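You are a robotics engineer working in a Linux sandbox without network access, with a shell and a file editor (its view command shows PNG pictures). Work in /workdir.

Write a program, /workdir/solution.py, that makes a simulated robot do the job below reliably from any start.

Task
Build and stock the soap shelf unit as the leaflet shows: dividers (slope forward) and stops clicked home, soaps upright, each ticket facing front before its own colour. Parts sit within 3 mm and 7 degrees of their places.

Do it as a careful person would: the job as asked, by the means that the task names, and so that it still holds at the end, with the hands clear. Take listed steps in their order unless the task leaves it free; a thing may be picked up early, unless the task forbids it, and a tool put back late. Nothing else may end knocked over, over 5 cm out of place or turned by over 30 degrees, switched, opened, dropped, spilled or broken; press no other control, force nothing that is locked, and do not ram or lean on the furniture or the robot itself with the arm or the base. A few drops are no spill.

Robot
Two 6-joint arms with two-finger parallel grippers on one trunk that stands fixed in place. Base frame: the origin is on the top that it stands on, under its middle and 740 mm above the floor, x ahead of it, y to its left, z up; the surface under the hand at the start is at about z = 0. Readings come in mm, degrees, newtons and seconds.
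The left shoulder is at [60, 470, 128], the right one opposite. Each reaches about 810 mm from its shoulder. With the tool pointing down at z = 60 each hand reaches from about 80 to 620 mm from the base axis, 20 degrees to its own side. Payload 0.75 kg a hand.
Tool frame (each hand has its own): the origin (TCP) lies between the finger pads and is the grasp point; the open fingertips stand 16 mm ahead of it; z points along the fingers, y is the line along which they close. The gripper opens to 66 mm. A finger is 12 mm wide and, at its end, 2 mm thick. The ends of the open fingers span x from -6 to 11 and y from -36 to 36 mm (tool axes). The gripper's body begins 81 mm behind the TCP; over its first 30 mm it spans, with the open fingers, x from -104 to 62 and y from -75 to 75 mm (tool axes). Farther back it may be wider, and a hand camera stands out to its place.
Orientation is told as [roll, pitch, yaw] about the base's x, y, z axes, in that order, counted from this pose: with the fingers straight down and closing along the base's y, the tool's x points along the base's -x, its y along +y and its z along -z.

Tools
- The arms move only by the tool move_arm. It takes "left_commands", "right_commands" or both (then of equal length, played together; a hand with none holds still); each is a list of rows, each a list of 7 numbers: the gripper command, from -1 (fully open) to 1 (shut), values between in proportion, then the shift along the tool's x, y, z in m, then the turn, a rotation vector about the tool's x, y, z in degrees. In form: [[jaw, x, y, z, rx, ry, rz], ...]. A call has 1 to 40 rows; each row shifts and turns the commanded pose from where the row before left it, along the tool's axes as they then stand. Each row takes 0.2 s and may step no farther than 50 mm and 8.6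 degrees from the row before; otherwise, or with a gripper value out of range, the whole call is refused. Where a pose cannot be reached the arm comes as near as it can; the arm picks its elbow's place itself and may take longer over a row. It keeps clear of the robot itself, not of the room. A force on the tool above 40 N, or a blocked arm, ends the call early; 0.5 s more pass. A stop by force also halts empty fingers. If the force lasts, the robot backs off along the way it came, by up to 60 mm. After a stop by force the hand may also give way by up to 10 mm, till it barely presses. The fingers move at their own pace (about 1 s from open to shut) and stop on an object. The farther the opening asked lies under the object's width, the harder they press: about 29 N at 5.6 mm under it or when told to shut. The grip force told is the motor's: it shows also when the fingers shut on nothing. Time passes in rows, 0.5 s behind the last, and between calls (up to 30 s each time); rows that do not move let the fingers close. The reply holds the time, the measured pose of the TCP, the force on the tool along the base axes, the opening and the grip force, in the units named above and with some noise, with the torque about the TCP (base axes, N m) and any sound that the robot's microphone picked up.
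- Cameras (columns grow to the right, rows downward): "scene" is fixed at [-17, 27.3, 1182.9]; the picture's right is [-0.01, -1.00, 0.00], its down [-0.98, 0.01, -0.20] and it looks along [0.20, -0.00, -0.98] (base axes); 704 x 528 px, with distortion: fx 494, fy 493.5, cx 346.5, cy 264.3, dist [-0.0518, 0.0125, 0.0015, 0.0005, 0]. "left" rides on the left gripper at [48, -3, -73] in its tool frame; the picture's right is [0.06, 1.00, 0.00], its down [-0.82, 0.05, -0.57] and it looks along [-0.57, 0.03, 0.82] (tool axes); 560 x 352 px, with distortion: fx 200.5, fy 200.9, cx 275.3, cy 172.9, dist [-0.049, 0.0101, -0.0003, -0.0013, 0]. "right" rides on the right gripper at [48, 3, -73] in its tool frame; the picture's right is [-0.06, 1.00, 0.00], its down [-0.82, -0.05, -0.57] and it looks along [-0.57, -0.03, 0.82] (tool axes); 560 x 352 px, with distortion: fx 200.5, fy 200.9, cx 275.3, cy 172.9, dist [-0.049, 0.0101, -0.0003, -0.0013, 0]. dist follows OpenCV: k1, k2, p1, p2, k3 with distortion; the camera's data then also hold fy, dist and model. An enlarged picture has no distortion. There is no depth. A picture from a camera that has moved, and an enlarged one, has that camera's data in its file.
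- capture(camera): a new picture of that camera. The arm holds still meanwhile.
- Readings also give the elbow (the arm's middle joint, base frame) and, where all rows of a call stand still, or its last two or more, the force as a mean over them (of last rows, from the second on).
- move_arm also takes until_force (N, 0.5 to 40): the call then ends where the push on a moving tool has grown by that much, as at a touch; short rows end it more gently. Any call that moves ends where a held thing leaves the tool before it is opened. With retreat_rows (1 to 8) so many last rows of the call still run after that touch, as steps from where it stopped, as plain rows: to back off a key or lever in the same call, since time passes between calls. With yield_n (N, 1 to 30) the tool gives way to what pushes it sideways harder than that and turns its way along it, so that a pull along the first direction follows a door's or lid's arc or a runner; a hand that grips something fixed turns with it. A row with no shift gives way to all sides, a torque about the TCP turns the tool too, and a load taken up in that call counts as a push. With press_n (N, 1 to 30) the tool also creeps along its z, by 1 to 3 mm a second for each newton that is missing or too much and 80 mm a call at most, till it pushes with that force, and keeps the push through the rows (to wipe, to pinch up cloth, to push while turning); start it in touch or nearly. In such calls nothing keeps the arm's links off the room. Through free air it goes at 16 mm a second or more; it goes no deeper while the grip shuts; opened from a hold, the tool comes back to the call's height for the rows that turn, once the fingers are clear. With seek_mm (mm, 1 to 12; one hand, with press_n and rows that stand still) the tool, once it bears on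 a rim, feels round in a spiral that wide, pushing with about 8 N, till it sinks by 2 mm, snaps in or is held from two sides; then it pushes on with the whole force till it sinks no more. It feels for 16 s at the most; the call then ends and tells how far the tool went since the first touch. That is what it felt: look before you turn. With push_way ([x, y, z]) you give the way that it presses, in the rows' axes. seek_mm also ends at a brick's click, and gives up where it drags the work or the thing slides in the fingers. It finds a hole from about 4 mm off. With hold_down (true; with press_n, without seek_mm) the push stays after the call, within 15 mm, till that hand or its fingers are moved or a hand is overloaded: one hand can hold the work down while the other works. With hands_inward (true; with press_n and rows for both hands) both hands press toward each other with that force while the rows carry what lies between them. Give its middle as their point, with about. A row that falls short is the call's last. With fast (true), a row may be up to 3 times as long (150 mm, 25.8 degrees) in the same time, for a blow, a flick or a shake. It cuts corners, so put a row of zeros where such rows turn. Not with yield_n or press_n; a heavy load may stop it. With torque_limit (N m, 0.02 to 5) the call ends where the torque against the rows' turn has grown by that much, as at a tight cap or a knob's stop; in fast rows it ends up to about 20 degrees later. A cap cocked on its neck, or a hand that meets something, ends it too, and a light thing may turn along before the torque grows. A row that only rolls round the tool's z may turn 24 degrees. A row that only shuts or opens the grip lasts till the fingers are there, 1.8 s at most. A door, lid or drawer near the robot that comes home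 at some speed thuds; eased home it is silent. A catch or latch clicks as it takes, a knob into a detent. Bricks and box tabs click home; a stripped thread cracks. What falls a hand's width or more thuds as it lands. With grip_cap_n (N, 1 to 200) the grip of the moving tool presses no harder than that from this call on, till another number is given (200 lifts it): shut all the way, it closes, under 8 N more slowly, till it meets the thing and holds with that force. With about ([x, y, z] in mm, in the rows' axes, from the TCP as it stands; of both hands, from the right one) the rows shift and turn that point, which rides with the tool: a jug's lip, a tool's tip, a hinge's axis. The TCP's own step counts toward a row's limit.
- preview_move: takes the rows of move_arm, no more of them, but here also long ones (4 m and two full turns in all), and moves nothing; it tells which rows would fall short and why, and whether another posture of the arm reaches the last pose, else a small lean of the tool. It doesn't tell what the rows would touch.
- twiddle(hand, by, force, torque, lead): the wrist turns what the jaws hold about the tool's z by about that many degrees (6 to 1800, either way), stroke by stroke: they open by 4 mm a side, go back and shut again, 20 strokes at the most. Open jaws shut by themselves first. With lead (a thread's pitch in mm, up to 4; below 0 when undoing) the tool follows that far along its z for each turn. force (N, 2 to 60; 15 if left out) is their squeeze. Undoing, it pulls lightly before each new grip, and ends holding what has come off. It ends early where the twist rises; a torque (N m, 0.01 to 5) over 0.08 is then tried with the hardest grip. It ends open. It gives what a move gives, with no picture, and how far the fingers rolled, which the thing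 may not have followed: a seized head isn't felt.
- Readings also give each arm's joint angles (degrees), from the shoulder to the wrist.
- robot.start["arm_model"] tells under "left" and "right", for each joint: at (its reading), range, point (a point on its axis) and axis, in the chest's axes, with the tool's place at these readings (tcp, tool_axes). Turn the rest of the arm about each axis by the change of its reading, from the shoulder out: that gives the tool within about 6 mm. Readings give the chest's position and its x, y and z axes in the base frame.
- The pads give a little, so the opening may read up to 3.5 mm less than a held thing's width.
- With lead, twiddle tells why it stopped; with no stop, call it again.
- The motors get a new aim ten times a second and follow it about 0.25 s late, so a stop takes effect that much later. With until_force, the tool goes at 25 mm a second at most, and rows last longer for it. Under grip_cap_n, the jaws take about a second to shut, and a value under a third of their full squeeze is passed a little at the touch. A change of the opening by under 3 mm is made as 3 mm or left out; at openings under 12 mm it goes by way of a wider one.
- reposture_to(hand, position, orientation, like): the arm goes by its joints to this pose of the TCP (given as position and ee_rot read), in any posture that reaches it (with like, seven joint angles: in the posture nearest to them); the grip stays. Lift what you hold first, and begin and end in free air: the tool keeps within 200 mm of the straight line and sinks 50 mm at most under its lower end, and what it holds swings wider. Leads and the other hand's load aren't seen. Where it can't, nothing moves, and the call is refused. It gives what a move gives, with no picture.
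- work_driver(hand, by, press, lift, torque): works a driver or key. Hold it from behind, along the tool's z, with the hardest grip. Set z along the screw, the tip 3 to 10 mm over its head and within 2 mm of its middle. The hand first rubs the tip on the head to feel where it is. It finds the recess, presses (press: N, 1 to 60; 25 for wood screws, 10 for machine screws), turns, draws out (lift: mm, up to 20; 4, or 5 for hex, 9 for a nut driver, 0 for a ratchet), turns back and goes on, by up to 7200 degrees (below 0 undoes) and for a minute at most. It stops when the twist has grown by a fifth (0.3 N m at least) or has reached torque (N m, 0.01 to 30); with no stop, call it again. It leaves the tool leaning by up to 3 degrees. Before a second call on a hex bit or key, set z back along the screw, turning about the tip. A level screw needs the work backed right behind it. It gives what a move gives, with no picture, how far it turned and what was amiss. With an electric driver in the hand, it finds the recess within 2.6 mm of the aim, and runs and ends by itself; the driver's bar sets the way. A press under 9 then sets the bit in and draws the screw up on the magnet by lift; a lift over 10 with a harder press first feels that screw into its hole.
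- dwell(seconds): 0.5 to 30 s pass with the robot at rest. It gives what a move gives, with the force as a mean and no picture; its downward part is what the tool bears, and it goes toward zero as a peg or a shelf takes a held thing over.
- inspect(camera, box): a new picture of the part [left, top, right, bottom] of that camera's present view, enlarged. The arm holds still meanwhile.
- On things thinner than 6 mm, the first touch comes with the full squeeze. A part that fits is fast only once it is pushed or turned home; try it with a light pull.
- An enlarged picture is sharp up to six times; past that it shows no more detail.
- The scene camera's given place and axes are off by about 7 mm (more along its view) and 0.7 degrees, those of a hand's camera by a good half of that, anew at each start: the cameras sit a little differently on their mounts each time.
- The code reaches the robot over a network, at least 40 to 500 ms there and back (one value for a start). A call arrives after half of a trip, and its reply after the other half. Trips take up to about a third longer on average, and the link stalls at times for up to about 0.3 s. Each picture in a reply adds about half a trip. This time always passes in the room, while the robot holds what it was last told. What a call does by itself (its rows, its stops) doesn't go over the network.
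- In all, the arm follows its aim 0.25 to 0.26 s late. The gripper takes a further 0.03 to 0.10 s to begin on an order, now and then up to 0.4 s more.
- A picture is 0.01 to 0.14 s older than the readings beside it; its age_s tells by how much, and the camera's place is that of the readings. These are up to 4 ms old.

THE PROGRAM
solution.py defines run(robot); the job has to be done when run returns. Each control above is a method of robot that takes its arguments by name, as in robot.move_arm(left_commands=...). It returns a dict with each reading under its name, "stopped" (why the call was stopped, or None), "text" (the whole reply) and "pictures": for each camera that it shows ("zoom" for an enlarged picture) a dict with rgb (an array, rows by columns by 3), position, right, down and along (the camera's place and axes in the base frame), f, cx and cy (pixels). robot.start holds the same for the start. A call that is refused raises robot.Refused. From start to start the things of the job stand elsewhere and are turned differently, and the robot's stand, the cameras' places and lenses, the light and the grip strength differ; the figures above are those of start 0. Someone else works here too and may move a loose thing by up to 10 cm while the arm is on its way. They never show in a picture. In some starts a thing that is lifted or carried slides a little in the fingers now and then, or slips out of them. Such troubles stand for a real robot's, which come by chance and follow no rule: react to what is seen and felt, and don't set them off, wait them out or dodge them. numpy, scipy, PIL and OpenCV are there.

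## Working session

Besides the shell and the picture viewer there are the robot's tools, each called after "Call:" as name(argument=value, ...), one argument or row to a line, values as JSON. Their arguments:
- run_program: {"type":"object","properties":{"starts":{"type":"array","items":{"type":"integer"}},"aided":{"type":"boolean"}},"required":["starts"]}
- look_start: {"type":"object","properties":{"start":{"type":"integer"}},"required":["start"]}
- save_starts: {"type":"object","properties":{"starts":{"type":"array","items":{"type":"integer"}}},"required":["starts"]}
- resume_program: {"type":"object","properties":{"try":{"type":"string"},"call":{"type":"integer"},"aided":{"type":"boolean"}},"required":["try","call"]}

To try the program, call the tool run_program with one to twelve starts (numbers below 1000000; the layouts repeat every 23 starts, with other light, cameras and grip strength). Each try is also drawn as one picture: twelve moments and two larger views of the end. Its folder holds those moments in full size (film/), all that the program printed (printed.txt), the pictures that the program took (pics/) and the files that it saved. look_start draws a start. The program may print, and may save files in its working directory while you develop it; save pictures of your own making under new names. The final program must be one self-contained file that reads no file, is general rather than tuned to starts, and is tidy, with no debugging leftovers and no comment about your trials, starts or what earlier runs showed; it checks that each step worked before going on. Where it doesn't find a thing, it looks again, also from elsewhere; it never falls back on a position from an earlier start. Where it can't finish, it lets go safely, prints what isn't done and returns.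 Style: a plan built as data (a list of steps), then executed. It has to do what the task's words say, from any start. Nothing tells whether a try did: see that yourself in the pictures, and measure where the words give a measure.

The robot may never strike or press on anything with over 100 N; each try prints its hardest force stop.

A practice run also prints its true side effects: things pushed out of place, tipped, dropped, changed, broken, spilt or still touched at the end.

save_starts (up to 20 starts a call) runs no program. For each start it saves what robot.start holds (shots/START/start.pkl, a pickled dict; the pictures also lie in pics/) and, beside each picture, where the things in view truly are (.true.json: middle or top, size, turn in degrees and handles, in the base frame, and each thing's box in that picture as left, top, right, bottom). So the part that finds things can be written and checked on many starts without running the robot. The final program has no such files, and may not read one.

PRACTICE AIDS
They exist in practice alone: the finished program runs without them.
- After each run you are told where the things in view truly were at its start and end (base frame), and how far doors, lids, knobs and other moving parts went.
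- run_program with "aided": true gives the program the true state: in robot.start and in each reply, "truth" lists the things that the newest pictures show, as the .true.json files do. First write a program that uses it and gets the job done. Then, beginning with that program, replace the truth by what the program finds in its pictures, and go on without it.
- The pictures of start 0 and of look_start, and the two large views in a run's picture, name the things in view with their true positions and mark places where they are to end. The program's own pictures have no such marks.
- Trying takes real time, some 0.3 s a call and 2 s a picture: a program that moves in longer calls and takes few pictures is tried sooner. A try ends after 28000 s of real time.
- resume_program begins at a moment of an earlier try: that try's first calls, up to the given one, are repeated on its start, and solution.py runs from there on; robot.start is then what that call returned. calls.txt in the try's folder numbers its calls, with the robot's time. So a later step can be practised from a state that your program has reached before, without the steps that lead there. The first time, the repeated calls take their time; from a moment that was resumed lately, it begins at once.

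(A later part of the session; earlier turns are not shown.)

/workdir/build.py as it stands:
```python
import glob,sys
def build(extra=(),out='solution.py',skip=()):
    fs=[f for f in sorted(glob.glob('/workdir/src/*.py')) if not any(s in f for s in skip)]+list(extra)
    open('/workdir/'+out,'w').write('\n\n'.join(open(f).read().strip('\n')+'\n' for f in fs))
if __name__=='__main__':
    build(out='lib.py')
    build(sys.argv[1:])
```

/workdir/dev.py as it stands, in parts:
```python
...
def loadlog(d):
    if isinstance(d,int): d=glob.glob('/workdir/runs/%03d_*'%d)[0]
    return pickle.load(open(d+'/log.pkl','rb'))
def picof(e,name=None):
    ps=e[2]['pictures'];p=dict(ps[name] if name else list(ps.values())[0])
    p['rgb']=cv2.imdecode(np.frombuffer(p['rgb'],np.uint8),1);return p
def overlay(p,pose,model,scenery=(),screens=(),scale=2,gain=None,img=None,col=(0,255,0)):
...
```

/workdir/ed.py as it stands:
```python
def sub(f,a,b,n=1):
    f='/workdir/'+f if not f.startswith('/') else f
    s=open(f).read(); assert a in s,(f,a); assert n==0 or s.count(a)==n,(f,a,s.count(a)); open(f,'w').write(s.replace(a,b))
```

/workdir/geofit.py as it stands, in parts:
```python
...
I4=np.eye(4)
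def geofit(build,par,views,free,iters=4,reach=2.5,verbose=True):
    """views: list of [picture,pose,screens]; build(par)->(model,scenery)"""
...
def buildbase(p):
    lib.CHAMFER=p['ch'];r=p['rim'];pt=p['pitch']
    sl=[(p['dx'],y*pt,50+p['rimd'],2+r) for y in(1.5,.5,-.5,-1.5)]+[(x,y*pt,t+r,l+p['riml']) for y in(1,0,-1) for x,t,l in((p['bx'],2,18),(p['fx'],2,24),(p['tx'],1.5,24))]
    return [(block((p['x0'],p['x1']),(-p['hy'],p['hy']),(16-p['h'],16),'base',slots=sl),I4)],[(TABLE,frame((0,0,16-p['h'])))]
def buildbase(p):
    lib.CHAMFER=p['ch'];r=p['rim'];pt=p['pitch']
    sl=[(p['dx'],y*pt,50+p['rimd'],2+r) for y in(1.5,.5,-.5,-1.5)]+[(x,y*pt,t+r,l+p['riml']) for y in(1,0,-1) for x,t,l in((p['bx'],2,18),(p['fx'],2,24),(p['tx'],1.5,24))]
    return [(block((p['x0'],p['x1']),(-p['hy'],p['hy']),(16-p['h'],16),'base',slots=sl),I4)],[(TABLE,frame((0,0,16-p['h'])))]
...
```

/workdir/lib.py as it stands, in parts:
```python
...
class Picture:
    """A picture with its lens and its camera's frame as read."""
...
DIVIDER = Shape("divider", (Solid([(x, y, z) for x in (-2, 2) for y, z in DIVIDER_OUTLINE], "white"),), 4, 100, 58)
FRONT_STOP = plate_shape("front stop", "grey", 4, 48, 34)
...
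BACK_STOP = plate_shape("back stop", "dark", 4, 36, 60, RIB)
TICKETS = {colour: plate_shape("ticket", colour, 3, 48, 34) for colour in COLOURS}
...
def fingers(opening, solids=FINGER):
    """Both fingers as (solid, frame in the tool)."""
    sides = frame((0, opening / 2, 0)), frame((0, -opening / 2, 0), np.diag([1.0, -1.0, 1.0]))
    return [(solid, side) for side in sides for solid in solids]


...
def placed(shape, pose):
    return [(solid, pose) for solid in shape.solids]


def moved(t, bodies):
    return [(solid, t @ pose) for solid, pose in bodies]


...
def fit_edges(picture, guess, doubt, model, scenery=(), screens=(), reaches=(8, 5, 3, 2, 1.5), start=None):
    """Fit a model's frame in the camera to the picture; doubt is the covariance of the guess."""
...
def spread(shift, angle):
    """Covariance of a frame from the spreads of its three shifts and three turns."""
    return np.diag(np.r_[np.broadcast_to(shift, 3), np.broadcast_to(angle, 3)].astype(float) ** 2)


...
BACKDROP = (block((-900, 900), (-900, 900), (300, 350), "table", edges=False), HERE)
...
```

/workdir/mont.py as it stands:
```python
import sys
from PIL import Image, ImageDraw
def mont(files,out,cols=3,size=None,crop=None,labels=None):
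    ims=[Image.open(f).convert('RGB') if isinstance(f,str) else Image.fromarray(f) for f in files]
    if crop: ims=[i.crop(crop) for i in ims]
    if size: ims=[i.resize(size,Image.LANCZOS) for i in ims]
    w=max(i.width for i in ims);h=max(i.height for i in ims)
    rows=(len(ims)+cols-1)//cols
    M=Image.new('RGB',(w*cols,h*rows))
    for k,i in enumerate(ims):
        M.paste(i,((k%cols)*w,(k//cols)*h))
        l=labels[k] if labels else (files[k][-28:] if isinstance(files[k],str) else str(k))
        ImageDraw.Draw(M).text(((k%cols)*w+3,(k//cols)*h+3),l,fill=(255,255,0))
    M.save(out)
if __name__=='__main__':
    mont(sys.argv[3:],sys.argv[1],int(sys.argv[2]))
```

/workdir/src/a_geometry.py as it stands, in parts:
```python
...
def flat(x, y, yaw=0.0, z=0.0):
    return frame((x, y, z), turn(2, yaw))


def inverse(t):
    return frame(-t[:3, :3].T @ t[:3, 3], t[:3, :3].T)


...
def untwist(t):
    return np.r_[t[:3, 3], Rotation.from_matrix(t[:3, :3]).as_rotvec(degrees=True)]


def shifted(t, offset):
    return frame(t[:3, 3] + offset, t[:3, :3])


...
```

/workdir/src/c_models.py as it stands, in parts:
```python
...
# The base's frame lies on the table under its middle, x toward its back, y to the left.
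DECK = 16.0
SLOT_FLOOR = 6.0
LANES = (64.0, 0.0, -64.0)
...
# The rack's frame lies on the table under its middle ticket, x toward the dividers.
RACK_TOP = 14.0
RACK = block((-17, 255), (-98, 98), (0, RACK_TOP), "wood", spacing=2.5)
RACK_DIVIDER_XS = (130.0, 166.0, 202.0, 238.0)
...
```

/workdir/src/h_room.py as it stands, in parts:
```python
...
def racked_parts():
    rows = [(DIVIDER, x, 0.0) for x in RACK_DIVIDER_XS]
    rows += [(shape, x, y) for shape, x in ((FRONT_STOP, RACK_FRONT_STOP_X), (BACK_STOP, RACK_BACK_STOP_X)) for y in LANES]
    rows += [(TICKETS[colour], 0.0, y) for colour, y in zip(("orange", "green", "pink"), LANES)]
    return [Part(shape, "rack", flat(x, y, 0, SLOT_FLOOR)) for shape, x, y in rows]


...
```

```bash
cd /workdir; cut -c1-260 runs/006_start4/log.txt
```

```text
base 1253 0.70
rack 1913 0.86
travel [ 2.97  2.4  -3.3  -0.2   0.56 -0.3 ]
fingers 133 0.99 [ 47.38  -4.04 -73.81]
look base [-4.16 -3.11  3.43 -1.22  1.82  1.45] 1365 0.86
travel [ 1.45  2.   -1.2   0.1   0.75  0.15]
look base [-0.39 -1.31  0.57 -0.19 -0.7   0.13] 1038 0.77
travel [ 3.82  0.32  0.89 -0.25 -0.16  0.17]
look base [-0.    0.5  -0.79 -0.27  0.12  0.02] 1171 0.72
travel [ 1.8   2.56  1.07  0.25 -0.37  0.45]
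look rack [ 2.74 -1.59  0.42 -0.12  0.33  0.13] 1022 0.90
look rack [ 0.22  0.23 -0.57  0.    0.18  0.06] 894 0.90
down miss [-2.09  0.13 -0.99  0.01 -0.2  -0.12] aim-q [ 0.08  0.6   0.66  0.16 -0.56 -0.16] w 17.60 F [ 0.1 -1.7  4.1] []
 settle miss [ 1.07  0.7  -1.1  -0.24 -0.64  0.27] aim-q [ 0.04 -0.31  0.2   0.14  0.19 -0.06] w 17.60 F [-0.3 -0.9 -0.9] []
 settled miss [ 0.45  0.11 -0.92 -0.45 -0.46 -0.13] aim-q [ 0.11 -0.37  0.25  0.21 -0.14  0.11] w 17.60 F [ 3.7 -3.5 -0.9] []
look rack [ 0.26 -0.09  0.34 -0.02  0.07  0.06] 708 0.90
shut miss [-0.31 -0.29  0.08 -0.13  0.18  0.1 ] aim-q [ 0.15 -0.33  0.2  -0.21 -0.08  0.21] w 2.80 F [ 2.9 -2.6  1.5] []
held [ 0.45 -0.86 -0.1  -0.61 -0.25 -0.  ]
look rack [ 0.12  0.33 -0.04 -0.02  0.04  0.01] 547 0.87
lift miss [ 0.3  -1.67  1.92 -0.48 -0.25  0.06] aim-q [ 0.14 -1.64 -0.02 -0.3  -0.05  0.18] w 2.80 F [ 2.1  0.6 -8.6] []
lift miss [ 1.38 -0.67  0.24  0.   -0.16  0.03] aim-q [ 0.07 -1.44 -0.28 -0.13  0.    0.03] w 2.80 F [-0.4  0.3 -8.3] []
lift miss [ 0.43  0.04  0.26 -0.03 -0.21 -0.02] aim-q [ 0.04 -1.54 -0.15  0.31 -0.15  0.01] w 2.80 F [ 0.   0.7 -8.2] []
look rack [-0.41 -0.06 -0.04 -0.06  0.05  0.05] 795 0.90
travel [-2.28  0.5  -3.51  0.33  0.64  0.05]
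look base [-0.56 -0.26  0.17  0.07 -0.01  0.05] 713 0.75
 settled miss [ 0.26 -0.36  1.28 -0.3   0.07  0.08] aim-q [-0.03 -0.87  0.24 -0.31 -0.33  0.21] w 2.80 F [-1.5  5.8 -3. ] []
look base [-0.53 -0.02  0.01 -0.04  0.08  0.07] 612 0.83
 settled miss [ 0.09 -0.24  0.01 -0.39  0.18  0.1 ] aim-q [-0.03 -0.87  0.24 -0.31 -0.33  0.21] w 2.80 F [-1.5  5.8 -3. ] []
look base [-0.41 -0.05  0.06 -0.02  0.06  0.05] 609 0.83
enter miss [-0.22  0.04 -7.16 -0.1   0.19  0.03] aim-q [ 0.22  0.25  0.81 -0.56 -0.55  0.3 ] w 2.80 F [ 1.1 -3.   4.2] []
look base [-0.49 -0.05  0.06  0.02  0.05  0.03] 595 0.86
push 2 miss [ 0.39  0.17 -3.03  0.11  0.09  0.06] aim-q [ 0.19  0.39  0.55 -0.36 -0.29  0.18] w 2.80 F [-0.2 -0.8  4.5] []
push -2 miss [-0.09  0.66 -2.13  0.31  0.19  0.06] aim-q [ 0.17  0.66  0.71 -0.35 -0.51  0.08] w 2.80 F [ 2.2 -4.1 13.5] []
push -6 miss [ 0.03  0.35 -1.33  0.41  0.19  0.07] aim-q [ 0.13  1.02  0.74 -0.17 -0.82  0.02] w 2.80 F [ 2.8 -4.4 18.8] ['heard: snap']
push -10 miss [-0.17  0.46 -1.34  0.41  0.29  0.07] aim-q [ 0.08  1.31  1.06 -0.14 -1.38  0.01] w 2.80 F [ 0.4  0.4 21.7] []
push -15 miss [-0.25  0.54 -1.25  0.61  0.4  -0.02] aim-q [ 0.16  1.83  1.16 -0.39 -1.79  0.17] w 2.80 F [-0.7  1.2 26.7] []
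push -20 miss [-0.32  0.81 -1.26  1.01  0.51 -0.01] aim-q [ 0.12  2.49  1.06 -0.29 -1.94  0.15] w 2.80 F [-1.8  5.6 31.8] []
push -26 miss [-0.5   0.92 -1.18  1.11  0.71  0.1 ] aim-q [ 0.09  3.06  1.28 -0.17 -2.57  0.08] w 2.80 F [-4.5  6.5 35.1] []
push -32 miss [-0.58  0.9  -1.4   1.3   0.81  0.11] aim-q [ 0.05 -0.85  0.28 -0.21 -0.19  0.1 ] w 2.80 F [-3.2  4.7 -2.5] ['stops so far: 1, the hardest at 48 N', 'stopped in row 3 (left hand): the force on the tool passed its limit at 48 N (the readings are f
look base [-0.4  -0.12 -0.09  0.01  0.03  0.03] 534 0.91
open miss [-1.18  1.53 -1.32  1.41  1.01  0.12] aim-q [ 0.09 -0.86  0.27 -0.35  0.01  0.19] w 16.00 F [ 2.2 -3.7  2.3] ['stops so far: 1, the hardest at 48 N']
look base [-0.14  0.07  0.32  0.05 -0.03  0.08] 737 0.93
look base [-0.34 -0.18  0.64  0.21 -0.21  0.06] 888 0.77
travel [ 0.78 -0.69  4.94 -0.42 -0.5   0.22]
look rack [ 0.3   0.34  0.73 -0.19 -0.14  0.07] 878 0.92
look rack [ 0.39  0.15  0.47 -0.17 -0.08  0.08] 729 0.91
down miss [ 0.28  0.66 -0.39  0.16  0.04 -0.15] aim-q [0.17 0.21 0.32 0.27 0.18 0.12] w 18.80 F [ 1.1 -0.9  6.2] ['stops so far: 1, the hardest at 48 N']
 settled miss [ 0.28  0.66 -0.39  0.16  0.04 -0.15] aim-q [0.17 0.21 0.32 0.27 0.18 0.12] w 18.80 F [ 1.1 -0.9  6.2] ['stops so far: 1, the hardest at 48 N']
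look rack [-0.05  0.15  0.48 -0.19  0.02  0.07] 638 0.93
shut miss [ 0.29  0.    0.09 -0.1  -0.01 -0.  ] aim-q [ 0.14 -0.75 -0.08  0.    0.34  0.12] w 2.80 F [ 0.6 -0.2  0.3] ['stops so far: 1, the hardest at 48 N']
held [ 0.35  0.69 -0.26 -0.01  0.09 -0.14]
look rack [-0.05  0.12  0.2  -0.1  -0.14  0.05] 473 0.94
lift miss [ 0.86 -0.85 -1.42 -0.14 -0.    0.07] aim-q [ 0.25 -1.31 -0.56 -0.22  0.25  0.19] w 2.80 F [ 0.7 -0.7 -8.6] ['stops so far: 1, the hardest at 48 N']
lift miss [ 0.08 -0.32  0.06 -0.15  0.02  0.13] aim-q [ 0.29 -1.39 -0.53 -0.34  0.23  0.19] w 2.80 F [-0.1  0.7 -8.5] ['stops so far: 1, the hardest at 48 N']
lift miss [ 0.47  0.89 -0.13  0.02 -0.15  0.06] aim-q [ 0.23 -1.47 -0.38 -0.16  0.14 -0.01] w 2.80 F [-0.3 -0.2 -7.9] ['stops so far: 1, the hardest at 48 N']
look rack [-0.23 -0.07  0.36 -0.06 -0.03  0.09] 683 0.94
travel [-1.58 -1.62 -6.52  0.13  0.43 -0.03]
look base [ 0.62  0.37 -0.59  0.08 -0.02 -0.04] 695 0.77
 settled miss [-0.6   0.74 -1.01  0.41  0.12 -0.06] aim-q [ 0.03  0.01  0.22 -0.23  0.09  0.03] w 2.80 F [ 0.3 -2.9  4.3] ['stops so far: 1, the hardest at 48 N']
look base [ 0.87  0.51 -0.76  0.   -0.05  0.07] 595 0.80
 settle miss [-1.56  0.98 -1.87  0.33  0.37  0.26] aim-q [ 0.09 -1.16  0.77 -0.42 -0.31 -0.06] w 2.80 F [ 2.8 -8.2  2. ] ['stops so far: 1, the hardest at 48 N']
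 settle miss [-0.92 -0.29 -1.59  0.04  0.27 -0.05] aim-q [ 0.11 -1.08  0.86 -0.53 -0.33  0.07] w 2.80 F [-0.1 -0.3  1. ] ['stops so far: 1, the hardest at 48 N']
 settle miss [-0.3  -0.3  -1.47  0.05  0.07 -0.04] aim-q [ 0.07 -1.11  0.3  -0.53 -0.15  0.26] w 2.80 F [-2.8  7.2 -2.6] ['stops so far: 1, the hardest at 48 N']
 settle miss [-0.3  -0.1  -1.67  0.05  0.07 -0.04] aim-q [ 0.1  -1.12  0.37 -0.62 -0.15  0.16] w 2.80 F [-3.4  6.6 -1.9] ['stops so far: 1, the hardest at 48 N']
 settle miss [-0.4   0.   -1.87  0.05  0.07 -0.05] aim-q [ 0.08 -1.11  0.35 -0.38 -0.14  0.29] w 2.80 F [-1.6  3.5 -1.8] ['stops so far: 1, the hardest at 48 N']
 settle miss [-0.15 -0.46 -1.97 -0.05 -0.03 -0.05] aim-q [ 0.07 -1.09  0.3  -0.32 -0.24  0.29] w 2.80 F [-3.   4.4 -2.7] ['stops so far: 1, the hardest at 48 N']
 settled miss [-0.15 -0.46 -1.97 -0.05 -0.03 -0.05] aim-q [ 0.07 -1.09  0.3  -0.32 -0.24  0.29] w 2.80 F [-3.   4.4 -2.7] ['stops so far: 1, the hardest at 48 N']
look base [ 0.37  0.52 -0.54 -0.   -0.08  0.1 ] 594 0.80
enter miss [ 0.73 -1.04 -5.49 -0.14 -0.05  0.01] aim-q [ 0.12  0.06  0.57 -0.38 -0.24  0.2 ] w 2.80 F [ 1.2 -3.3  5.3] ['stops so far: 1, the hardest at 48 N']
look base [ 0.69  0.32 -0.25  0.06 -0.08  0.1 ] 569 0.78
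push 2 miss [ 0.49 -0.67 -2.74 -0.14 -0.05 -0.06] aim-q [ 0.27  0.07  0.81 -0.38 -0.48  0.37] w 2.80 F [ 1.4 -4.7  8.8] ['stops so far: 1, the hardest at 48 N']
push -2 miss [ 0.5  -0.61 -1.73 -0.04 -0.05 -0.05] aim-q [ 0.25  0.35  0.93 -0.34 -0.79  0.34] w 2.80 F [ 0.4 -2.6 13.8] ['heard: snap', 'stops so far: 1, the hardest at 48 N']
push -6 miss [ 0.5  -0.61 -1.73 -0.04 -0.05 -0.05] aim-q [ 0.1   0.65  1.21 -0.12 -1.37  0.33] w 2.80 F [-0.5 -1.6 18.6] ['stops so far: 1, the hardest at 48 N']
push -10 miss [ 0.45 -0.49 -1.73  0.16  0.05 -0.04] aim-q [ 0.11  1.1   1.23 -0.14 -1.62  0.34] w 2.80 F [-0.9  0.6 23.4] ['stops so far: 1, the hardest at 48 N']
push -15 miss [ 0.36 -0.25 -1.63  0.55  0.26 -0.02] aim-q [ 0.12  1.78  1.04 -0.18 -1.66  0.36] w 2.80 F [-2.4  3.8 29.9] ['stops so far: 1, the hardest at 48 N']
push -20 miss [ 0.46  0.   -1.28  0.86 -0.04 -0.01] aim-q [ 0.12  2.24  1.17  0.03 -2.1   0.01] w 2.80 F [-3.3  6.6 36.2] ['stops so far: 1, the hardest at 48 N']
push -26 miss [ 0.29  0.28 -1.2   0.95  0.27  0.09] aim-q [-0.09  2.83  1.34 -0.01 -2.66 -0.11] w 2.80 F [-8.3 17.9 34.3] ['stops so far: 1, the hardest at 48 N']
push -32 miss [0.47 1.78 0.62 1.45 0.38 0.02] aim-q [ 0.09 -1.09  0.29 -0.38 -0.09  0.18] w 2.80 F [-1.5  1.4 -4.2] ['stops so far: 2, the hardest at 48 N', 'stopped in row 3 (left hand): the force on the tool passed its limit at 41 N (the readings are from af
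look base [ 0.42  0.21 -0.24  0.11 -0.01  0.09] 637 0.77
open miss [0.58 1.2  0.37 1.25 0.38 0.02] aim-q [ 0.1  -1.08  0.33 -0.46 -0.32  0.23] w 16.00 F [-2.9  7.5 -1.9] ['stops so far: 2, the hardest at 48 N']
look base [ 0.37 -0.08 -0.22  0.07  0.12  0.03] 829 0.78
look base [ 0.14  0.46  0.73  0.19 -0.19 -0.01] 838 0.77
travel [ 2.17 -0.41  5.18 -0.43 -0.72  0.07]
look rack [-0.57  0.21 -0.12  0.01  0.07  0.06] 750 0.77
look rack [-0.18  0.2  -0.28 -0.08 -0.    0.07] 703 0.79
down miss [-1.32  0.54 -0.92 -0.14  0.29 -0.12] aim-q [ 0.19  0.04  0.7  -0.49 -0.3   0.57] w 18.80 F [2.7 0.8 5.4] ['stops so far: 2, the hardest at 48 N']
 settle miss [-0.42  1.15 -0.91 -0.02  0.21 -0.22] aim-q [-0.06 -0.84  0.17 -0.31  0.37  0.26] w 18.80 F [ 2.7 -1.9 -0.8] ['stops so far: 2, the hardest at 48 N']
 settle miss [ 0.75 -0.39 -1.02 -0.38 -0.15 -0.12] aim-q [ 0.3  -0.85  0.21 -0.49  0.07  0.43] w 18.80 F [ 0.3  0.3 -3.1] ['stops so far: 2, the hardest at 48 N']
 settle miss [ 0.96 -0.09 -1.11 -0.26 -0.23 -0.12] aim-q [ 0.1  -0.88  0.24 -0.31 -0.46  0.39] w 18.80 F [ 1.2 -2.1 -1.1] ['stops so far: 2, the hardest at 48 N']
 settle miss [-0.21  1.44 -1.09  0.09  0.12 -0.21] aim-q [ 0.46 -0.91  0.26 -0.47 -0.13  0.77] w 18.80 F [ 4.1 -4.4 -0.2] ['stops so far: 2, the hardest at 48 N']
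 settle miss [-0.8  -0.09 -1.09 -0.   -0.01  0.09] aim-q [ 0.29 -0.87  0.21 -0.45  0.3   0.46] w 18.80 F [ 4.2 -3.5 -2.9] ['stops so far: 2, the hardest at 48 N']
 settle miss [ 1.07  0.11 -1.2  -0.17 -0.22 -0.02] aim-q [ 0.1  -0.83  0.19 -0.44  0.12  0.27] w 18.80 F [ 2.3 -2.4 -3.4] ['stops so far: 2, the hardest at 48 N']
 settled miss [ 1.07  0.11 -1.2  -0.17 -0.22 -0.02] aim-q [ 0.1  -0.83  0.19 -0.44  0.12  0.27] w 18.80 F [ 2.3 -2.4 -3.4] ['stops so far: 2, the hardest at 48 N']
look rack [-0.45 -0.16  0.17 -0.08  0.03  0.1 ] 631 0.79
shut miss [ 0.21  0.1  -0.2   0.1   0.01  0.  ] aim-q [ 0.22 -0.8   0.18 -0.41  0.04  0.35] w 2.80 F [ 2.3 -3.7  0.6] ['stops so far: 2, the hardest at 48 N']
held [ 1.16 -0.33 -1.02 -0.09 -0.17  0.02]
look rack [-0.94 -0.28  0.08 -0.09 -0.07  0.22] 525 0.81
lift miss [ 0.02  0.73 -1.03  0.36  0.16 -0.03] aim-q [ 0.19 -1.51 -0.32 -0.24  0.35  0.16] w 2.80 F [-0.5 -0.1 -8.3] ['stops so far: 2, the hardest at 48 N']
lift miss [ 0.07 -0.63 -0.21 -0.23  0.   -0.08] aim-q [ 0.14 -1.58 -0.22 -0.47  0.1   0.43] w 2.80 F [-0.7  1.  -7.4] ['stops so far: 2, the hardest at 48 N']
lift miss [ 0.43  0.11  1.26  0.22 -0.08  0.17] aim-q [ 0.15 -1.54 -0.52 -0.31  0.51  0.22] w 2.80 F [-0.3 -1.  -8. ] ['stops so far: 2, the hardest at 48 N']
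look rack [-0.95 -0.28  0.31  0.04  0.02  0.15] 626 0.82
travel [-1.52 -0.62 -5.67  0.26  0.2   0.17]
look base [-0.29  0.43  0.34  0.08 -0.27  0.05] 795 0.75
 settle miss [ 0.38 -0.9  -1.25  0.07  0.11  0.1 ] aim-q [ 0.2  -1.33  0.86 -0.57 -0.76  0.01] w 2.80 F [ 2.  -3.5  1.2] ['stops so far: 2, the hardest at 48 N']
 settled miss [-0.21  0.29 -1.44  0.36  0.22  0.11] aim-q [ 0.13 -1.25  0.21 -0.33 -0.55 -0.02] w 2.80 F [-4.9  8.8 -2.6] ['stops so far: 2, the hardest at 48 N']
look base [ 0.    0.35  0.05  0.09 -0.3   0.12] 707 0.75
 settle miss [-0.54 -0.06  1.71  0.48  0.4  -0.29] aim-q [ 0.14 -1.25  0.42 -0.53 -0.06  0.18] w 2.80 F [  5.8 -10.3   2.4] ['stops so far: 2, the hardest at 48 N']
 settle miss [0.07 0.04 1.72 0.48 0.29 0.01] aim-q [ 0.16 -1.27  0.02 -0.49  0.06  0.28] w 2.80 F [ 0.5 -2.6 -0.8] ['stops so far: 2, the hardest at 48 N']
 settle miss [-0.03  0.04  1.62  0.48  0.29  0.01] aim-q [ 0.14 -1.27  0.04 -0.4   0.09  0.18] w 2.80 F [-1.7  2.2 -1.6] ['stops so far: 2, the hardest at 48 N']
 settle miss [-0.03  0.14  1.42  0.48  0.29  0.01] aim-q [ 0.15 -1.28  0.06 -0.4   0.07  0.2 ] w 2.80 F [-0.8  2.9 -1.3] ['stops so far: 2, the hardest at 48 N']
 settle miss [-0.03  0.23  1.32  0.48  0.29  0.01] aim-q [ 0.15 -1.28  0.05 -0.4   0.09  0.2 ] w 2.80 F [-2.6  3.9 -2.5] ['stops so far: 2, the hardest at 48 N']
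 settle miss [0.07 0.54 1.13 0.58 0.3  0.01] aim-q [ 0.15 -1.22 -0.04 -0.35  0.21  0.19] w 2.80 F [-2.9  5.6 -2.9] ['stops so far: 2, the hardest at 48 N']
 settled miss [0.07 0.54 1.13 0.58 0.3  0.01] aim-q [ 0.15 -1.22 -0.04 -0.35  0.21  0.19] w 2.80 F [-2.9  5.6 -2.9] ['stops so far: 2, the hardest at 48 N']
look base [-0.03  0.25  0.16  0.08 -0.28  0.15] 700 0.75
enter miss [-0.47 -0.28 -7.87 -0.12  0.17  0.09] aim-q [ 0.19 -0.16 -0.24 -0.6   0.07  0.19] w 2.80 F [-8.5 16.5 -3.4] ['stops so far: 2, the hardest at 48 N']
look base [ 0.11  0.44  0.12  0.18 -0.34  0.08] 598 0.74
push 2 miss [-0.18 -0.27 -3.52  0.19  0.06  0.13] aim-q [ 0.27  0.07  0.25 -0.45 -0.03  0.01] w 2.80 F [ 1.  -3.8  5.5] ['stops so far: 2, the hardest at 48 N']
push -2 miss [-0.07 -0.17 -1.53 -0.01  0.05  0.23] aim-q [-0.02 -0.01  0.78 -0.35 -0.66 -0.09] w 2.80 F [ 0.9 -0.5  9.5] ['stops so far: 2, the hardest at 48 N']
push -6 miss [-0.57 -0.06 -1.34  0.08  0.26  0.23] aim-q [ 0.18  0.3   0.97 -0.68 -0.98 -0.04] w 2.80 F [ 3.4 -5.4 18.4] ['stops so far: 2, the hardest at 48 N']
push -10 miss [-0.47  0.02 -1.4   0.29 -0.04  0.04] aim-q [ 0.19  0.56  1.31 -0.31 -1.54 -0.1 ] w 2.80 F [-4.4  5.3 16.2] ['stops so far: 2, the hardest at 48 N']
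push -15 miss [-0.86  0.64 -1.32  0.68  0.37  0.16] aim-q [-0.08  1.21  1.1  -0.28 -1.45 -0.1 ] w 2.80 F [ 1.3 -0.1 24.1] ['stops so far: 2, the hardest at 48 N']
push -20 miss [-0.66  0.96 -0.24  0.77  0.57  0.17] aim-q [ 0.02  1.6   1.17 -0.51 -1.73  0.02] w 2.80 F [-1.5  3.8 28.6] ['heard: snap', 'stops so far: 2, the hardest at 48 N']
push -26 miss [-0.66  1.06 -0.22  0.88  0.48  0.07] aim-q [ 0.31  2.    1.63 -0.47 -2.55  0.02] w 2.80 F [-6.1 11.8 31.2] ['stops so far: 2, the hardest at 48 N']
push -32 miss [-0.56  1.27 -0.34  0.97  0.68  0.18] aim-q [ 0.14 -1.26  0.01 -0.4   0.12  0.2 ] w 2.80 F [-0.1 -2.   2. ] ['stops so far: 3, the hardest at 48 N', 'stopped in row 3 (left hand): the force on the tool passed its limit at 47 N (the readings are f
look base [ 0.17  0.24 -0.06  0.16 -0.32  0.19] 686 0.76
open miss [-0.31  1.01 -0.26  0.87  0.77  0.27] aim-q [ 0.21 -1.23 -0.06 -0.53  0.12  0.21] w 16.00 F [ 1.  -1.7  1.7] ['stops so far: 3, the hardest at 48 N']
look base [ 0.21  0.3   0.05  0.17 -0.21  0.14] 922 0.77
look base [-0.13  0.19  0.17 -0.01 -0.33  0.08] 1059 0.80
travel [ 1.76 -0.08  5.03 -0.52 -0.18  0.22]
look rack [-1.49  0.26 -0.03  0.1   0.01  0.14] 449 0.84
look rack [-1.12  0.35 -0.65  0.08 -0.02  0.15] 348 0.88
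down miss [-1.55  1.11  0.28 -0.27 -0.22 -0.41] aim-q [-0.05 -0.55  0.59 -0.32 -0.11  0.52] w 18.80 F [ 1.  -2.2  4.8] ['stops so far: 3, the hardest at 48 N']
 settled miss [-0.08  0.11  0.57 -0.56 -0.37  0.08] aim-q [-0.01 -1.22 -0.24 -0.43  0.73  0.41] w 18.80 F [ 1.6 -0.2 -2.7] ['stops so far: 3, the hardest at 48 N']
look rack [-0.75  0.12 -0.32  0.03 -0.04  0.15] 321 0.87
shut miss [ 0.19  0.   -0.21 -0.1  -0.01 -0.  ] aim-q [ 0.13 -1.26 -0.06 -0.47  0.22  0.43] w 1.60 F [0.  1.7 0.3] ['stops so far: 3, the hardest at 48 N']
held [ 0.46 -0.48  0.68 -0.75 -0.31  0.08]
look rack [-0.59  0.06 -0.24 -0.    0.02  0.1 ] 229 0.91
lift miss [ 0.28 -0.38 -1.12  0.21 -0.15  0.08] aim-q [ 0.02 -1.74 -0.84 -0.25  0.64  0.02] w 1.60 F [ 0.4 -0.7 -8. ] ['stops so far: 3, the hardest at 48 N']
lift miss [ 0.47 -0.19 -0.94  0.1  -0.13  0.04] aim-q [-0.11 -1.59 -0.85 -0.03  0.52 -0.23] w 1.60 F [ 0.5  0.7 -8.8] ['stops so far: 3, the hardest at 48 N']
lift miss [-0.27  0.29  1.19  0.06 -0.04 -0.02] aim-q [-0.1  -1.76 -0.91  0.    0.81 -0.27] w 1.60 F [-0.3  0.  -7.7] ['stops so far: 3, the hardest at 48 N']
look rack [-0.59  0.15 -0.09  0.04 -0.01  0.13] 236 0.81
travel [-0.03 -1.18 -4.7   0.18  0.6  -0.17]
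look base [ 0.17  0.05 -0.37 -0.02  0.2  -0.09] 700 0.72
 settle miss [ 0.11  0.89 -2.08  0.18  0.31  0.01] aim-q [ 0.13 -1.3   0.67 -0.38 -0.38  0.19] w 1.60 F [ 2.1 -5.1  2.8] ['stops so far: 3, the hardest at 48 N']
 settle miss [ 0.97 -0.51  0.21 -0.01  0.2  -0.08] aim-q [ 0.14 -1.31  0.57 -0.47 -0.45  0.35] w 1.60 F [ 2.8 -6.7  2.8] ['stops so far: 3, the hardest at 48 N']
 settled miss [ 0.43  0.75 -0.18  0.28  0.31 -0.08] aim-q [ 0.28 -1.28 -0.06 -0.51 -0.37  0.54] w 1.60 F [-4.3 10.2 -1.5] ['stops so far: 3, the hardest at 48 N']
look base [ 0.54  0.06 -0.09  0.13  0.27 -0.06] 526 0.75
 settled miss [ 0.21 -0.43 -0.8   0.12  0.48  0.04] aim-q [ 0.15 -1.3  -0.07 -0.34  0.4   0.3 ] w 1.60 F [-0.7 -0.4 -1. ] ['stops so far: 3, the hardest at 48 N']
look base [ 0.58  0.24 -0.12  0.11  0.22 -0.07] 636 0.79
enter miss [ 0.05  0.03 -3.95  0.13  0.16  0.09] aim-q [ 0.32 -0.4   0.18 -0.72  0.16  0.52] w 1.60 F [ 0.  -2.9  4.3] ['stops so far: 3, the hardest at 48 N']
look base [ 0.51  0.2  -0.22  0.14  0.23 -0.06] 582 0.77
push 2 miss [ 0.2   0.14 -2.84  0.04  0.06  0.09] aim-q [ 0.31 -0.28 -0.82 -0.66 -0.04  0.31] w 1.60 F [-7.1 18.2  2.4] ['stops so far: 3, the hardest at 48 N']
push -2 miss [ 0.14  0.66 -0.72  0.44  0.07  0.02] aim-q [ 0.26  0.05  0.39 -0.51 -0.24  0.1 ] w 1.60 F [ 1.2 -5.8 17.8] ['stops so far: 3, the hardest at 48 N']
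push -6 miss [ 0.14  0.56 -0.72  0.44  0.07  0.02] aim-q [ 0.16  0.38  0.64 -0.25 -0.82  0.1 ] w 1.60 F [-0.4 -2.8 19.9] ['stops so far: 3, the hardest at 48 N']
look base [ 0.65  0.11 -0.51  0.13  0.29 -0.04] 548 0.77
open miss [-0.57  0.1   3.28  0.24 -0.04 -0.06] aim-q [ 0.05 -1.73 -0.2  -0.44  0.29  0.29] w 16.00 F [-0.4  1.  -3.2] ['stops so far: 3, the hardest at 48 N']
look base [ 0.4   0.03 -0.15  0.16  0.35 -0.03] 788 0.77
look base [ 0.4  -0.    0.15 -0.01  0.13 -0.03] 986 0.78
[-0.28 -0.02 -0.31  2.07  0.63  1.18  0.    0.03  0.01  0.11  0.21  0.
 -1.26  0.06  0.05 -0.35  0.23  0.29] [285.91 -46.13   0.  ] [204.62 186.97   0.  ]
```

```bash
cd /workdir
cat > /tmp/v1.py <<'E'
import sys; sys.path.insert(0,'/workdir')
from dev import *; from lib import *
L=loadlog(6)
print([ (e[2]['text'].split('\n')[-4:],[k for k in e[2] if not k.startswith(('left','right'))], e[2].get('heard')) for e in L if e[0]=='move_arm' and 'heard' in e[2]['text']][0])
print([e[2]['text'].split('\n')[-1] for e in L if e[0]=='move_arm' and e[2]['stopped']][0],[e[2]['stopped'] for e in L if e[0]=='move_arm' and e[2]['stopped']][0])
Z=[(i,e) for i,e in enumerate(L) if e[0]=='inspect' and e[1]['camera']=='left' and e[3][1]['width']<5 and e[3][0]=='base']
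print([i for i,e in Z])
sel=[Z[k] for k in(1,4,6,9,11,14,16,19)]
ims=[]
for i,e in sel: ims+=[picof(L[i-1])['rgb'],picof(e)['rgb']]
mont([np.clip(im*1.25,0,255).astype(np.uint8) for im in ims[0:2]+ims[4:6]+ims[8:10]+ims[12:14]],'m1.png',2,labels=[str(i) for i,e in sel[::2] for _ in(0,1)])
E
python3 /tmp/v1.py; stat -c '%y' runs/006_start4/solution.py runs/006_start4/log.pkl solution.py
```

```text
(["left joints allow a turn about the tool's z of: [230.0, -110.0]", 'chest position: [0.0, -0.1, 127.9]', 'chest axes: [[1.0, 0.0, 0.0002], [0.0, 1.0, 0.0], [-0.0002, 0.0, 1.0]]', 'heard: snap'], ['stopped', 'text', 'time', 'chest position', 'chest axes', 'heard', 'truth', 'pictures'], 'snap')
stopped in row 3 (left hand): the force on the tool passed its limit at 48 N (the readings are from after the stop); the commanded pose is now the measured one stopped in row 3 (left hand): the force on the tool passed its limit at 48 N (the readings are from after the stop); the commanded pose is now the measured one
[34, 38, 40, 43, 53, 78, 81, 89, 92, 102, 133, 138, 146, 149, 159, 185, 191, 194, 197, 202]
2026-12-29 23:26:32.448719207 +0000
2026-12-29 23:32:31.971193230 +0000
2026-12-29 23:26:18.588692004 +0000
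```

View /workdir/m1.png

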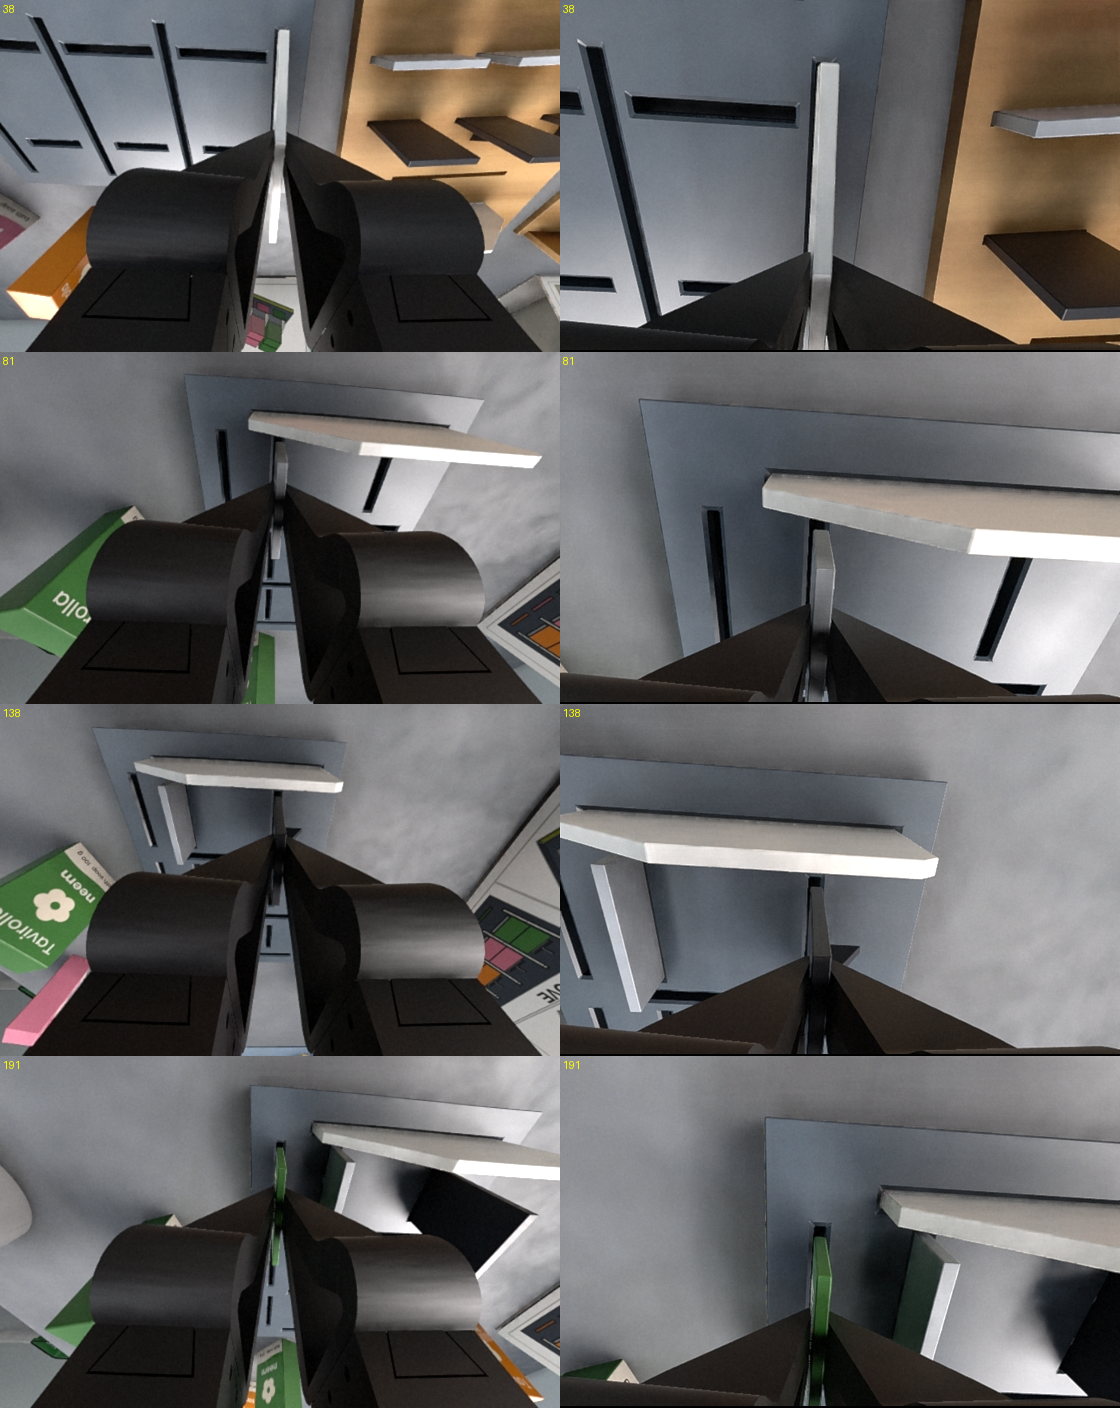

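```bash
cd /workdir; cat > /tmp/g1.py <<'E'
import sys,time; sys.path.insert(0,'/workdir')
from geofit import *
L=loadlog(6);SH={'divider':DIVIDER,'front stop':FRONT_STOP,'back stop':BACK_STOP,'ticket':TICKETS['green']}
def build(p,n=4):
    m,s=buildbase(p)
    for sh,T,k in((DIVIDER,flat(p['dx'],96,90),'zd'),(FRONT_STOP,flat(p['fx'],64),'zf'),(BACK_STOP,flat(p['bx'],64),'zb'),(TICKETS['green'],flat(p['tx'],64),'zt'))[:n]:
        m+=placed(sh,shifted(T,(0,0,p[k])))
    return m,s
pb=dict(ch=1.2,rim=.3,rimd=.3,riml=.3,pitch=64,dx=9.1,bx=33.2,fx=-28,tx=-57.1,x0=-72,x1=72,hy=112,h=16,zd=7,zf=7,zb=7,zt=7)
V={}
for e in L:
    if e[0] in('capture','inspect') and e[3] and e[3][0]=='base' and e[1]['camera']=='left':
        st=e[3][1];n=sum(p[1]=='base' for p in st['parts']);p=Picture(picof(e))
        scr=fingers(st['width'])+[b for k,h,T in st['parts'] if h=='left' for b in placed(SH[k],T)]
        V.setdefault(n,[]).append([p,inverse(st['tool']@st['mount'])@st['base'],moved(inverse(st['mount']),scr)])
for n in(1,2,3,4):
    q=dict(pb)
    for v in V[n]: v[1]=fit_edges(v[0],v[1],spread(2,.5),*build(q,n),v[2],(6,4,3,2)).pose
    geofit(lambda p:build(p,n),q,V[n],['zd','zf','zb','zt'][:n]+['h','hy','x0','x1','ch'],iters=5)
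lib.CHAMFER=1.2
for e in L:
    if e[0] in('capture','inspect') and e[3] and e[1]['camera']=='left' and e[3][1]['width']<5:
        st=e[3][1];p=Picture(picof(e));k,h,T=[x for x in st['parts'] if x[1]=='left'][0];g=inverse(st['mount'])@T;t=time.time()
        f=fit_edges(p,g,spread((.5,2,2),(2,.7,.7)),placed(SH[k],I4),[(BACKDROP[0],inverse(T))],moved(inverse(st['mount']),fingers(st['width'])),(6,4,3,2,1.5,1.5))
        if e[0]=='inspect':print(k,e[3][0],e[0],untwist(inverse(g)@f.pose),f.seen,round(f.share,2),np.sqrt(np.diag(np.linalg.inv(f.information+np.linalg.inv(spread((.5,2,2),(2,.7,.7)))))))
E
python3 /tmp/g1.py
```

```text
share 0.81 zd=7.49(0.08) h=12.44(1.97) hy=111.63(0.02) x0=-71.65(0.03) x1=72.16(0.06) ch=1.02(0.04)
share 0.76 zd=7.40(0.08) zf=7.39(0.07) h=-0.54(1.66) hy=111.58(0.02) x0=-71.55(0.04) x1=71.91(0.06) ch=1.12(0.04)
share 0.76 zd=7.21(0.09) zf=7.08(0.07) zb=7.14(0.06) h=4.67(1.58) hy=111.47(0.02) x0=-71.47(0.03) x1=72.05(0.08) ch=1.33(0.04)
share 0.77 zd=8.39(0.17) zf=8.78(0.15) zb=8.70(0.18) zt=9.48(0.20) h=14.97(1.98) hy=112.14(0.05) x0=-72.93(0.06) x1=72.83(0.19) ch=0.53(0.07)
divider rack inspect [ 0.04 -0.64 -1.35 -0.29  0.14  0.32] 72 0.67 [0.38 0.86 1.68 1.71 0.36 0.26]
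divider rack inspect [ 0.05 -0.73 -1.54 -0.31  0.08  0.29] 72 0.67 [0.39 0.86 1.71 1.71 0.36 0.27]
divider base inspect [-0.13 -0.07 -0.15  0.09  0.17  0.21] 50 0.48 [0.28 0.88 1.85 1.72 0.26 0.3 ]
divider base inspect [-0.04 -0.18 -0.32  0.04  0.08  0.25] 41 0.39 [0.39 0.89 1.84 1.73 0.36 0.32]
divider base inspect [-0.05 -0.19 -0.33  0.04  0.09  0.27] 42 0.4 [0.39 0.89 1.84 1.73 0.36 0.32]
divider base inspect [-0.04 -0.19 -0.38  0.03  0.08  0.29] 45 0.44 [0.4  0.88 1.81 1.72 0.37 0.32]
divider base inspect [-0.09  0.34  0.52  0.36 -0.56 -0.41] 55 0.6 [0.4  0.88 1.65 1.71 0.37 0.34]
front stop rack inspect [-0.1  -1.46 -0.9  -0.71 -0.02  0.46] 32 0.55 [0.26 0.37 1.68 0.39 0.42 0.39]
front stop rack inspect [-0.9  -0.82 -0.33 -0.11  1.26  0.7 ] 51 0.85 [0.15 1.01 1.7  1.44 0.25 0.41]
front stop base inspect [-0.3  -0.68 -0.17 -0.16 -0.11  0.25] 16 0.38 [0.32 0.85 1.9  1.11 0.52 0.63]
front stop base inspect [-1.14  1.48 -0.17  2.85  0.68  0.7 ] 42 0.68 [0.15 0.47 1.82 0.57 0.22 0.43]
front stop base inspect [-0.84 -0.24 -0.08  0.6   1.67  0.71] 53 0.8 [0.17 0.41 1.67 0.49 0.27 0.41]
front stop base inspect [-1.24 -0.6  -0.16  0.4   0.7   0.31] 21 0.43 [0.18 1.25 1.9  1.64 0.28 0.55]
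front stop base inspect [ 0.17 -0.66  0.18  0.16  0.26  0.16] 36 0.57 [0.33 1.15 1.66 1.61 0.54 0.44]
back stop rack inspect [-0.73 -1.39 -1.67  0.35 -0.3   0.69] 68 0.84 [0.14 0.29 0.74 0.22 0.23 0.31]
back stop rack inspect [-1.17 -1.49 -1.55  1.03  0.64  0.66] 88 0.95 [0.12 0.48 0.87 1.14 0.13 0.24]
back stop base inspect [-0.04 -1.53 -1.28 -0.49 -0.08  0.22] 47 0.7 [0.16 0.4  1.07 1.62 0.4  0.46]
back stop base inspect [-0.84  2.    0.81  0.67  0.21  0.21] 56 0.78 [0.11 0.26 0.8  0.97 0.17 0.39]
back stop base inspect [-0.49  1.51  0.15 -0.41 -0.26  0.7 ] 51 0.69 [0.13 0.25 0.8  1.02 0.18 0.36]
back stop base inspect [-1.12  0.76  4.14 -0.21  0.41 -0.17] 63 0.76 [0.13 0.41 0.84 1.05 0.16 0.39]
back stop base inspect [-0.57 -0.32 -1.59 -0.17  0.05 -0.06] 35 0.51 [0.28 0.63 1.51 1.6  0.41 0.57]
ticket rack inspect [-0.13 -1.16 -0.27 -0.64 -0.3   0.35] 24 0.59 [0.24 0.41 1.9  0.68 0.42 0.6 ]
ticket rack inspect [-0.11 -0.78 -0.37  0.   -0.42  0.27] 25 0.58 [0.26 0.45 1.89 0.59 0.43 0.61]
ticket base inspect [ 0.62 -0.9  -0.67 -1.24 -0.31  1.06] 43 0.77 [0.14 0.41 1.83 0.47 0.33 0.26]
ticket base inspect [ 0.4  -0.08 -0.73 -0.12 -0.4  -0.12] 38 0.84 [0.2  0.46 1.76 0.55 0.29 0.56]
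ticket base inspect [-0.71  0.98  0.1   0.97  0.68  0.28] 45 0.88 [0.17 0.42 1.81 0.44 0.33 0.48]
ticket base inspect [ 0.6   0.08 -0.63  0.06 -0.39  0.52] 49 0.82 [0.13 0.4  1.78 0.43 0.26 0.3 ]
ticket base inspect [ 0.42 -0.12 -0.32  0.21 -0.21  0.09] 49 0.8 [0.16 0.41 1.77 0.45 0.25 0.42]
```

```bash
cd /workdir; python3 - <<'E'
from ed import sub
f='src/c_models.py'
sub(f,"DECK = 16.0\nSLOT_FLOOR = 6.0","DECK = 18.0\nSLOT_FLOOR = 9.0")
sub(f,"RACK_TOP = 14.0\n","RACK_TOP, RACK_FLOOR = 14.0, 6.0\n")
sub('src/h_room.py',"flat(x, y, 0, SLOT_FLOOR)","flat(x, y, 0, RACK_FLOOR)")
E
python3 build.py
cat > /tmp/g2.py <<'E'
import sys,time; sys.path.insert(0,'/workdir')
from geofit import *
L=loadlog(6);SH={'divider':DIVIDER,'front stop':FRONT_STOP,'back stop':BACK_STOP,'ticket':TICKETS['green']}
ims=[]
for i in (31,34,75,78,81,130,133,138,182,191):
    while L[i][0]!='inspect':i+=1
    e=L[i];st=e[3][1];p=Picture(picof(e));k,h,T=[x for x in st['parts'] if x[1]=='left'][0];g=inverse(st['mount'])@T
    im=overlay(p,g,placed(SH[k],I4),[(BACKDROP[0],inverse(T))],moved(inverse(st['mount']),fingers(st['width'])),scale=3,col=(255,0,0))
    y0=100 if k=='divider' else 400
    ims.append(im[y0:y0+650,660:920])
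mont(ims,'m1.png',5)
E
python3 /tmp/g2.py
```

```text
(no output)
```

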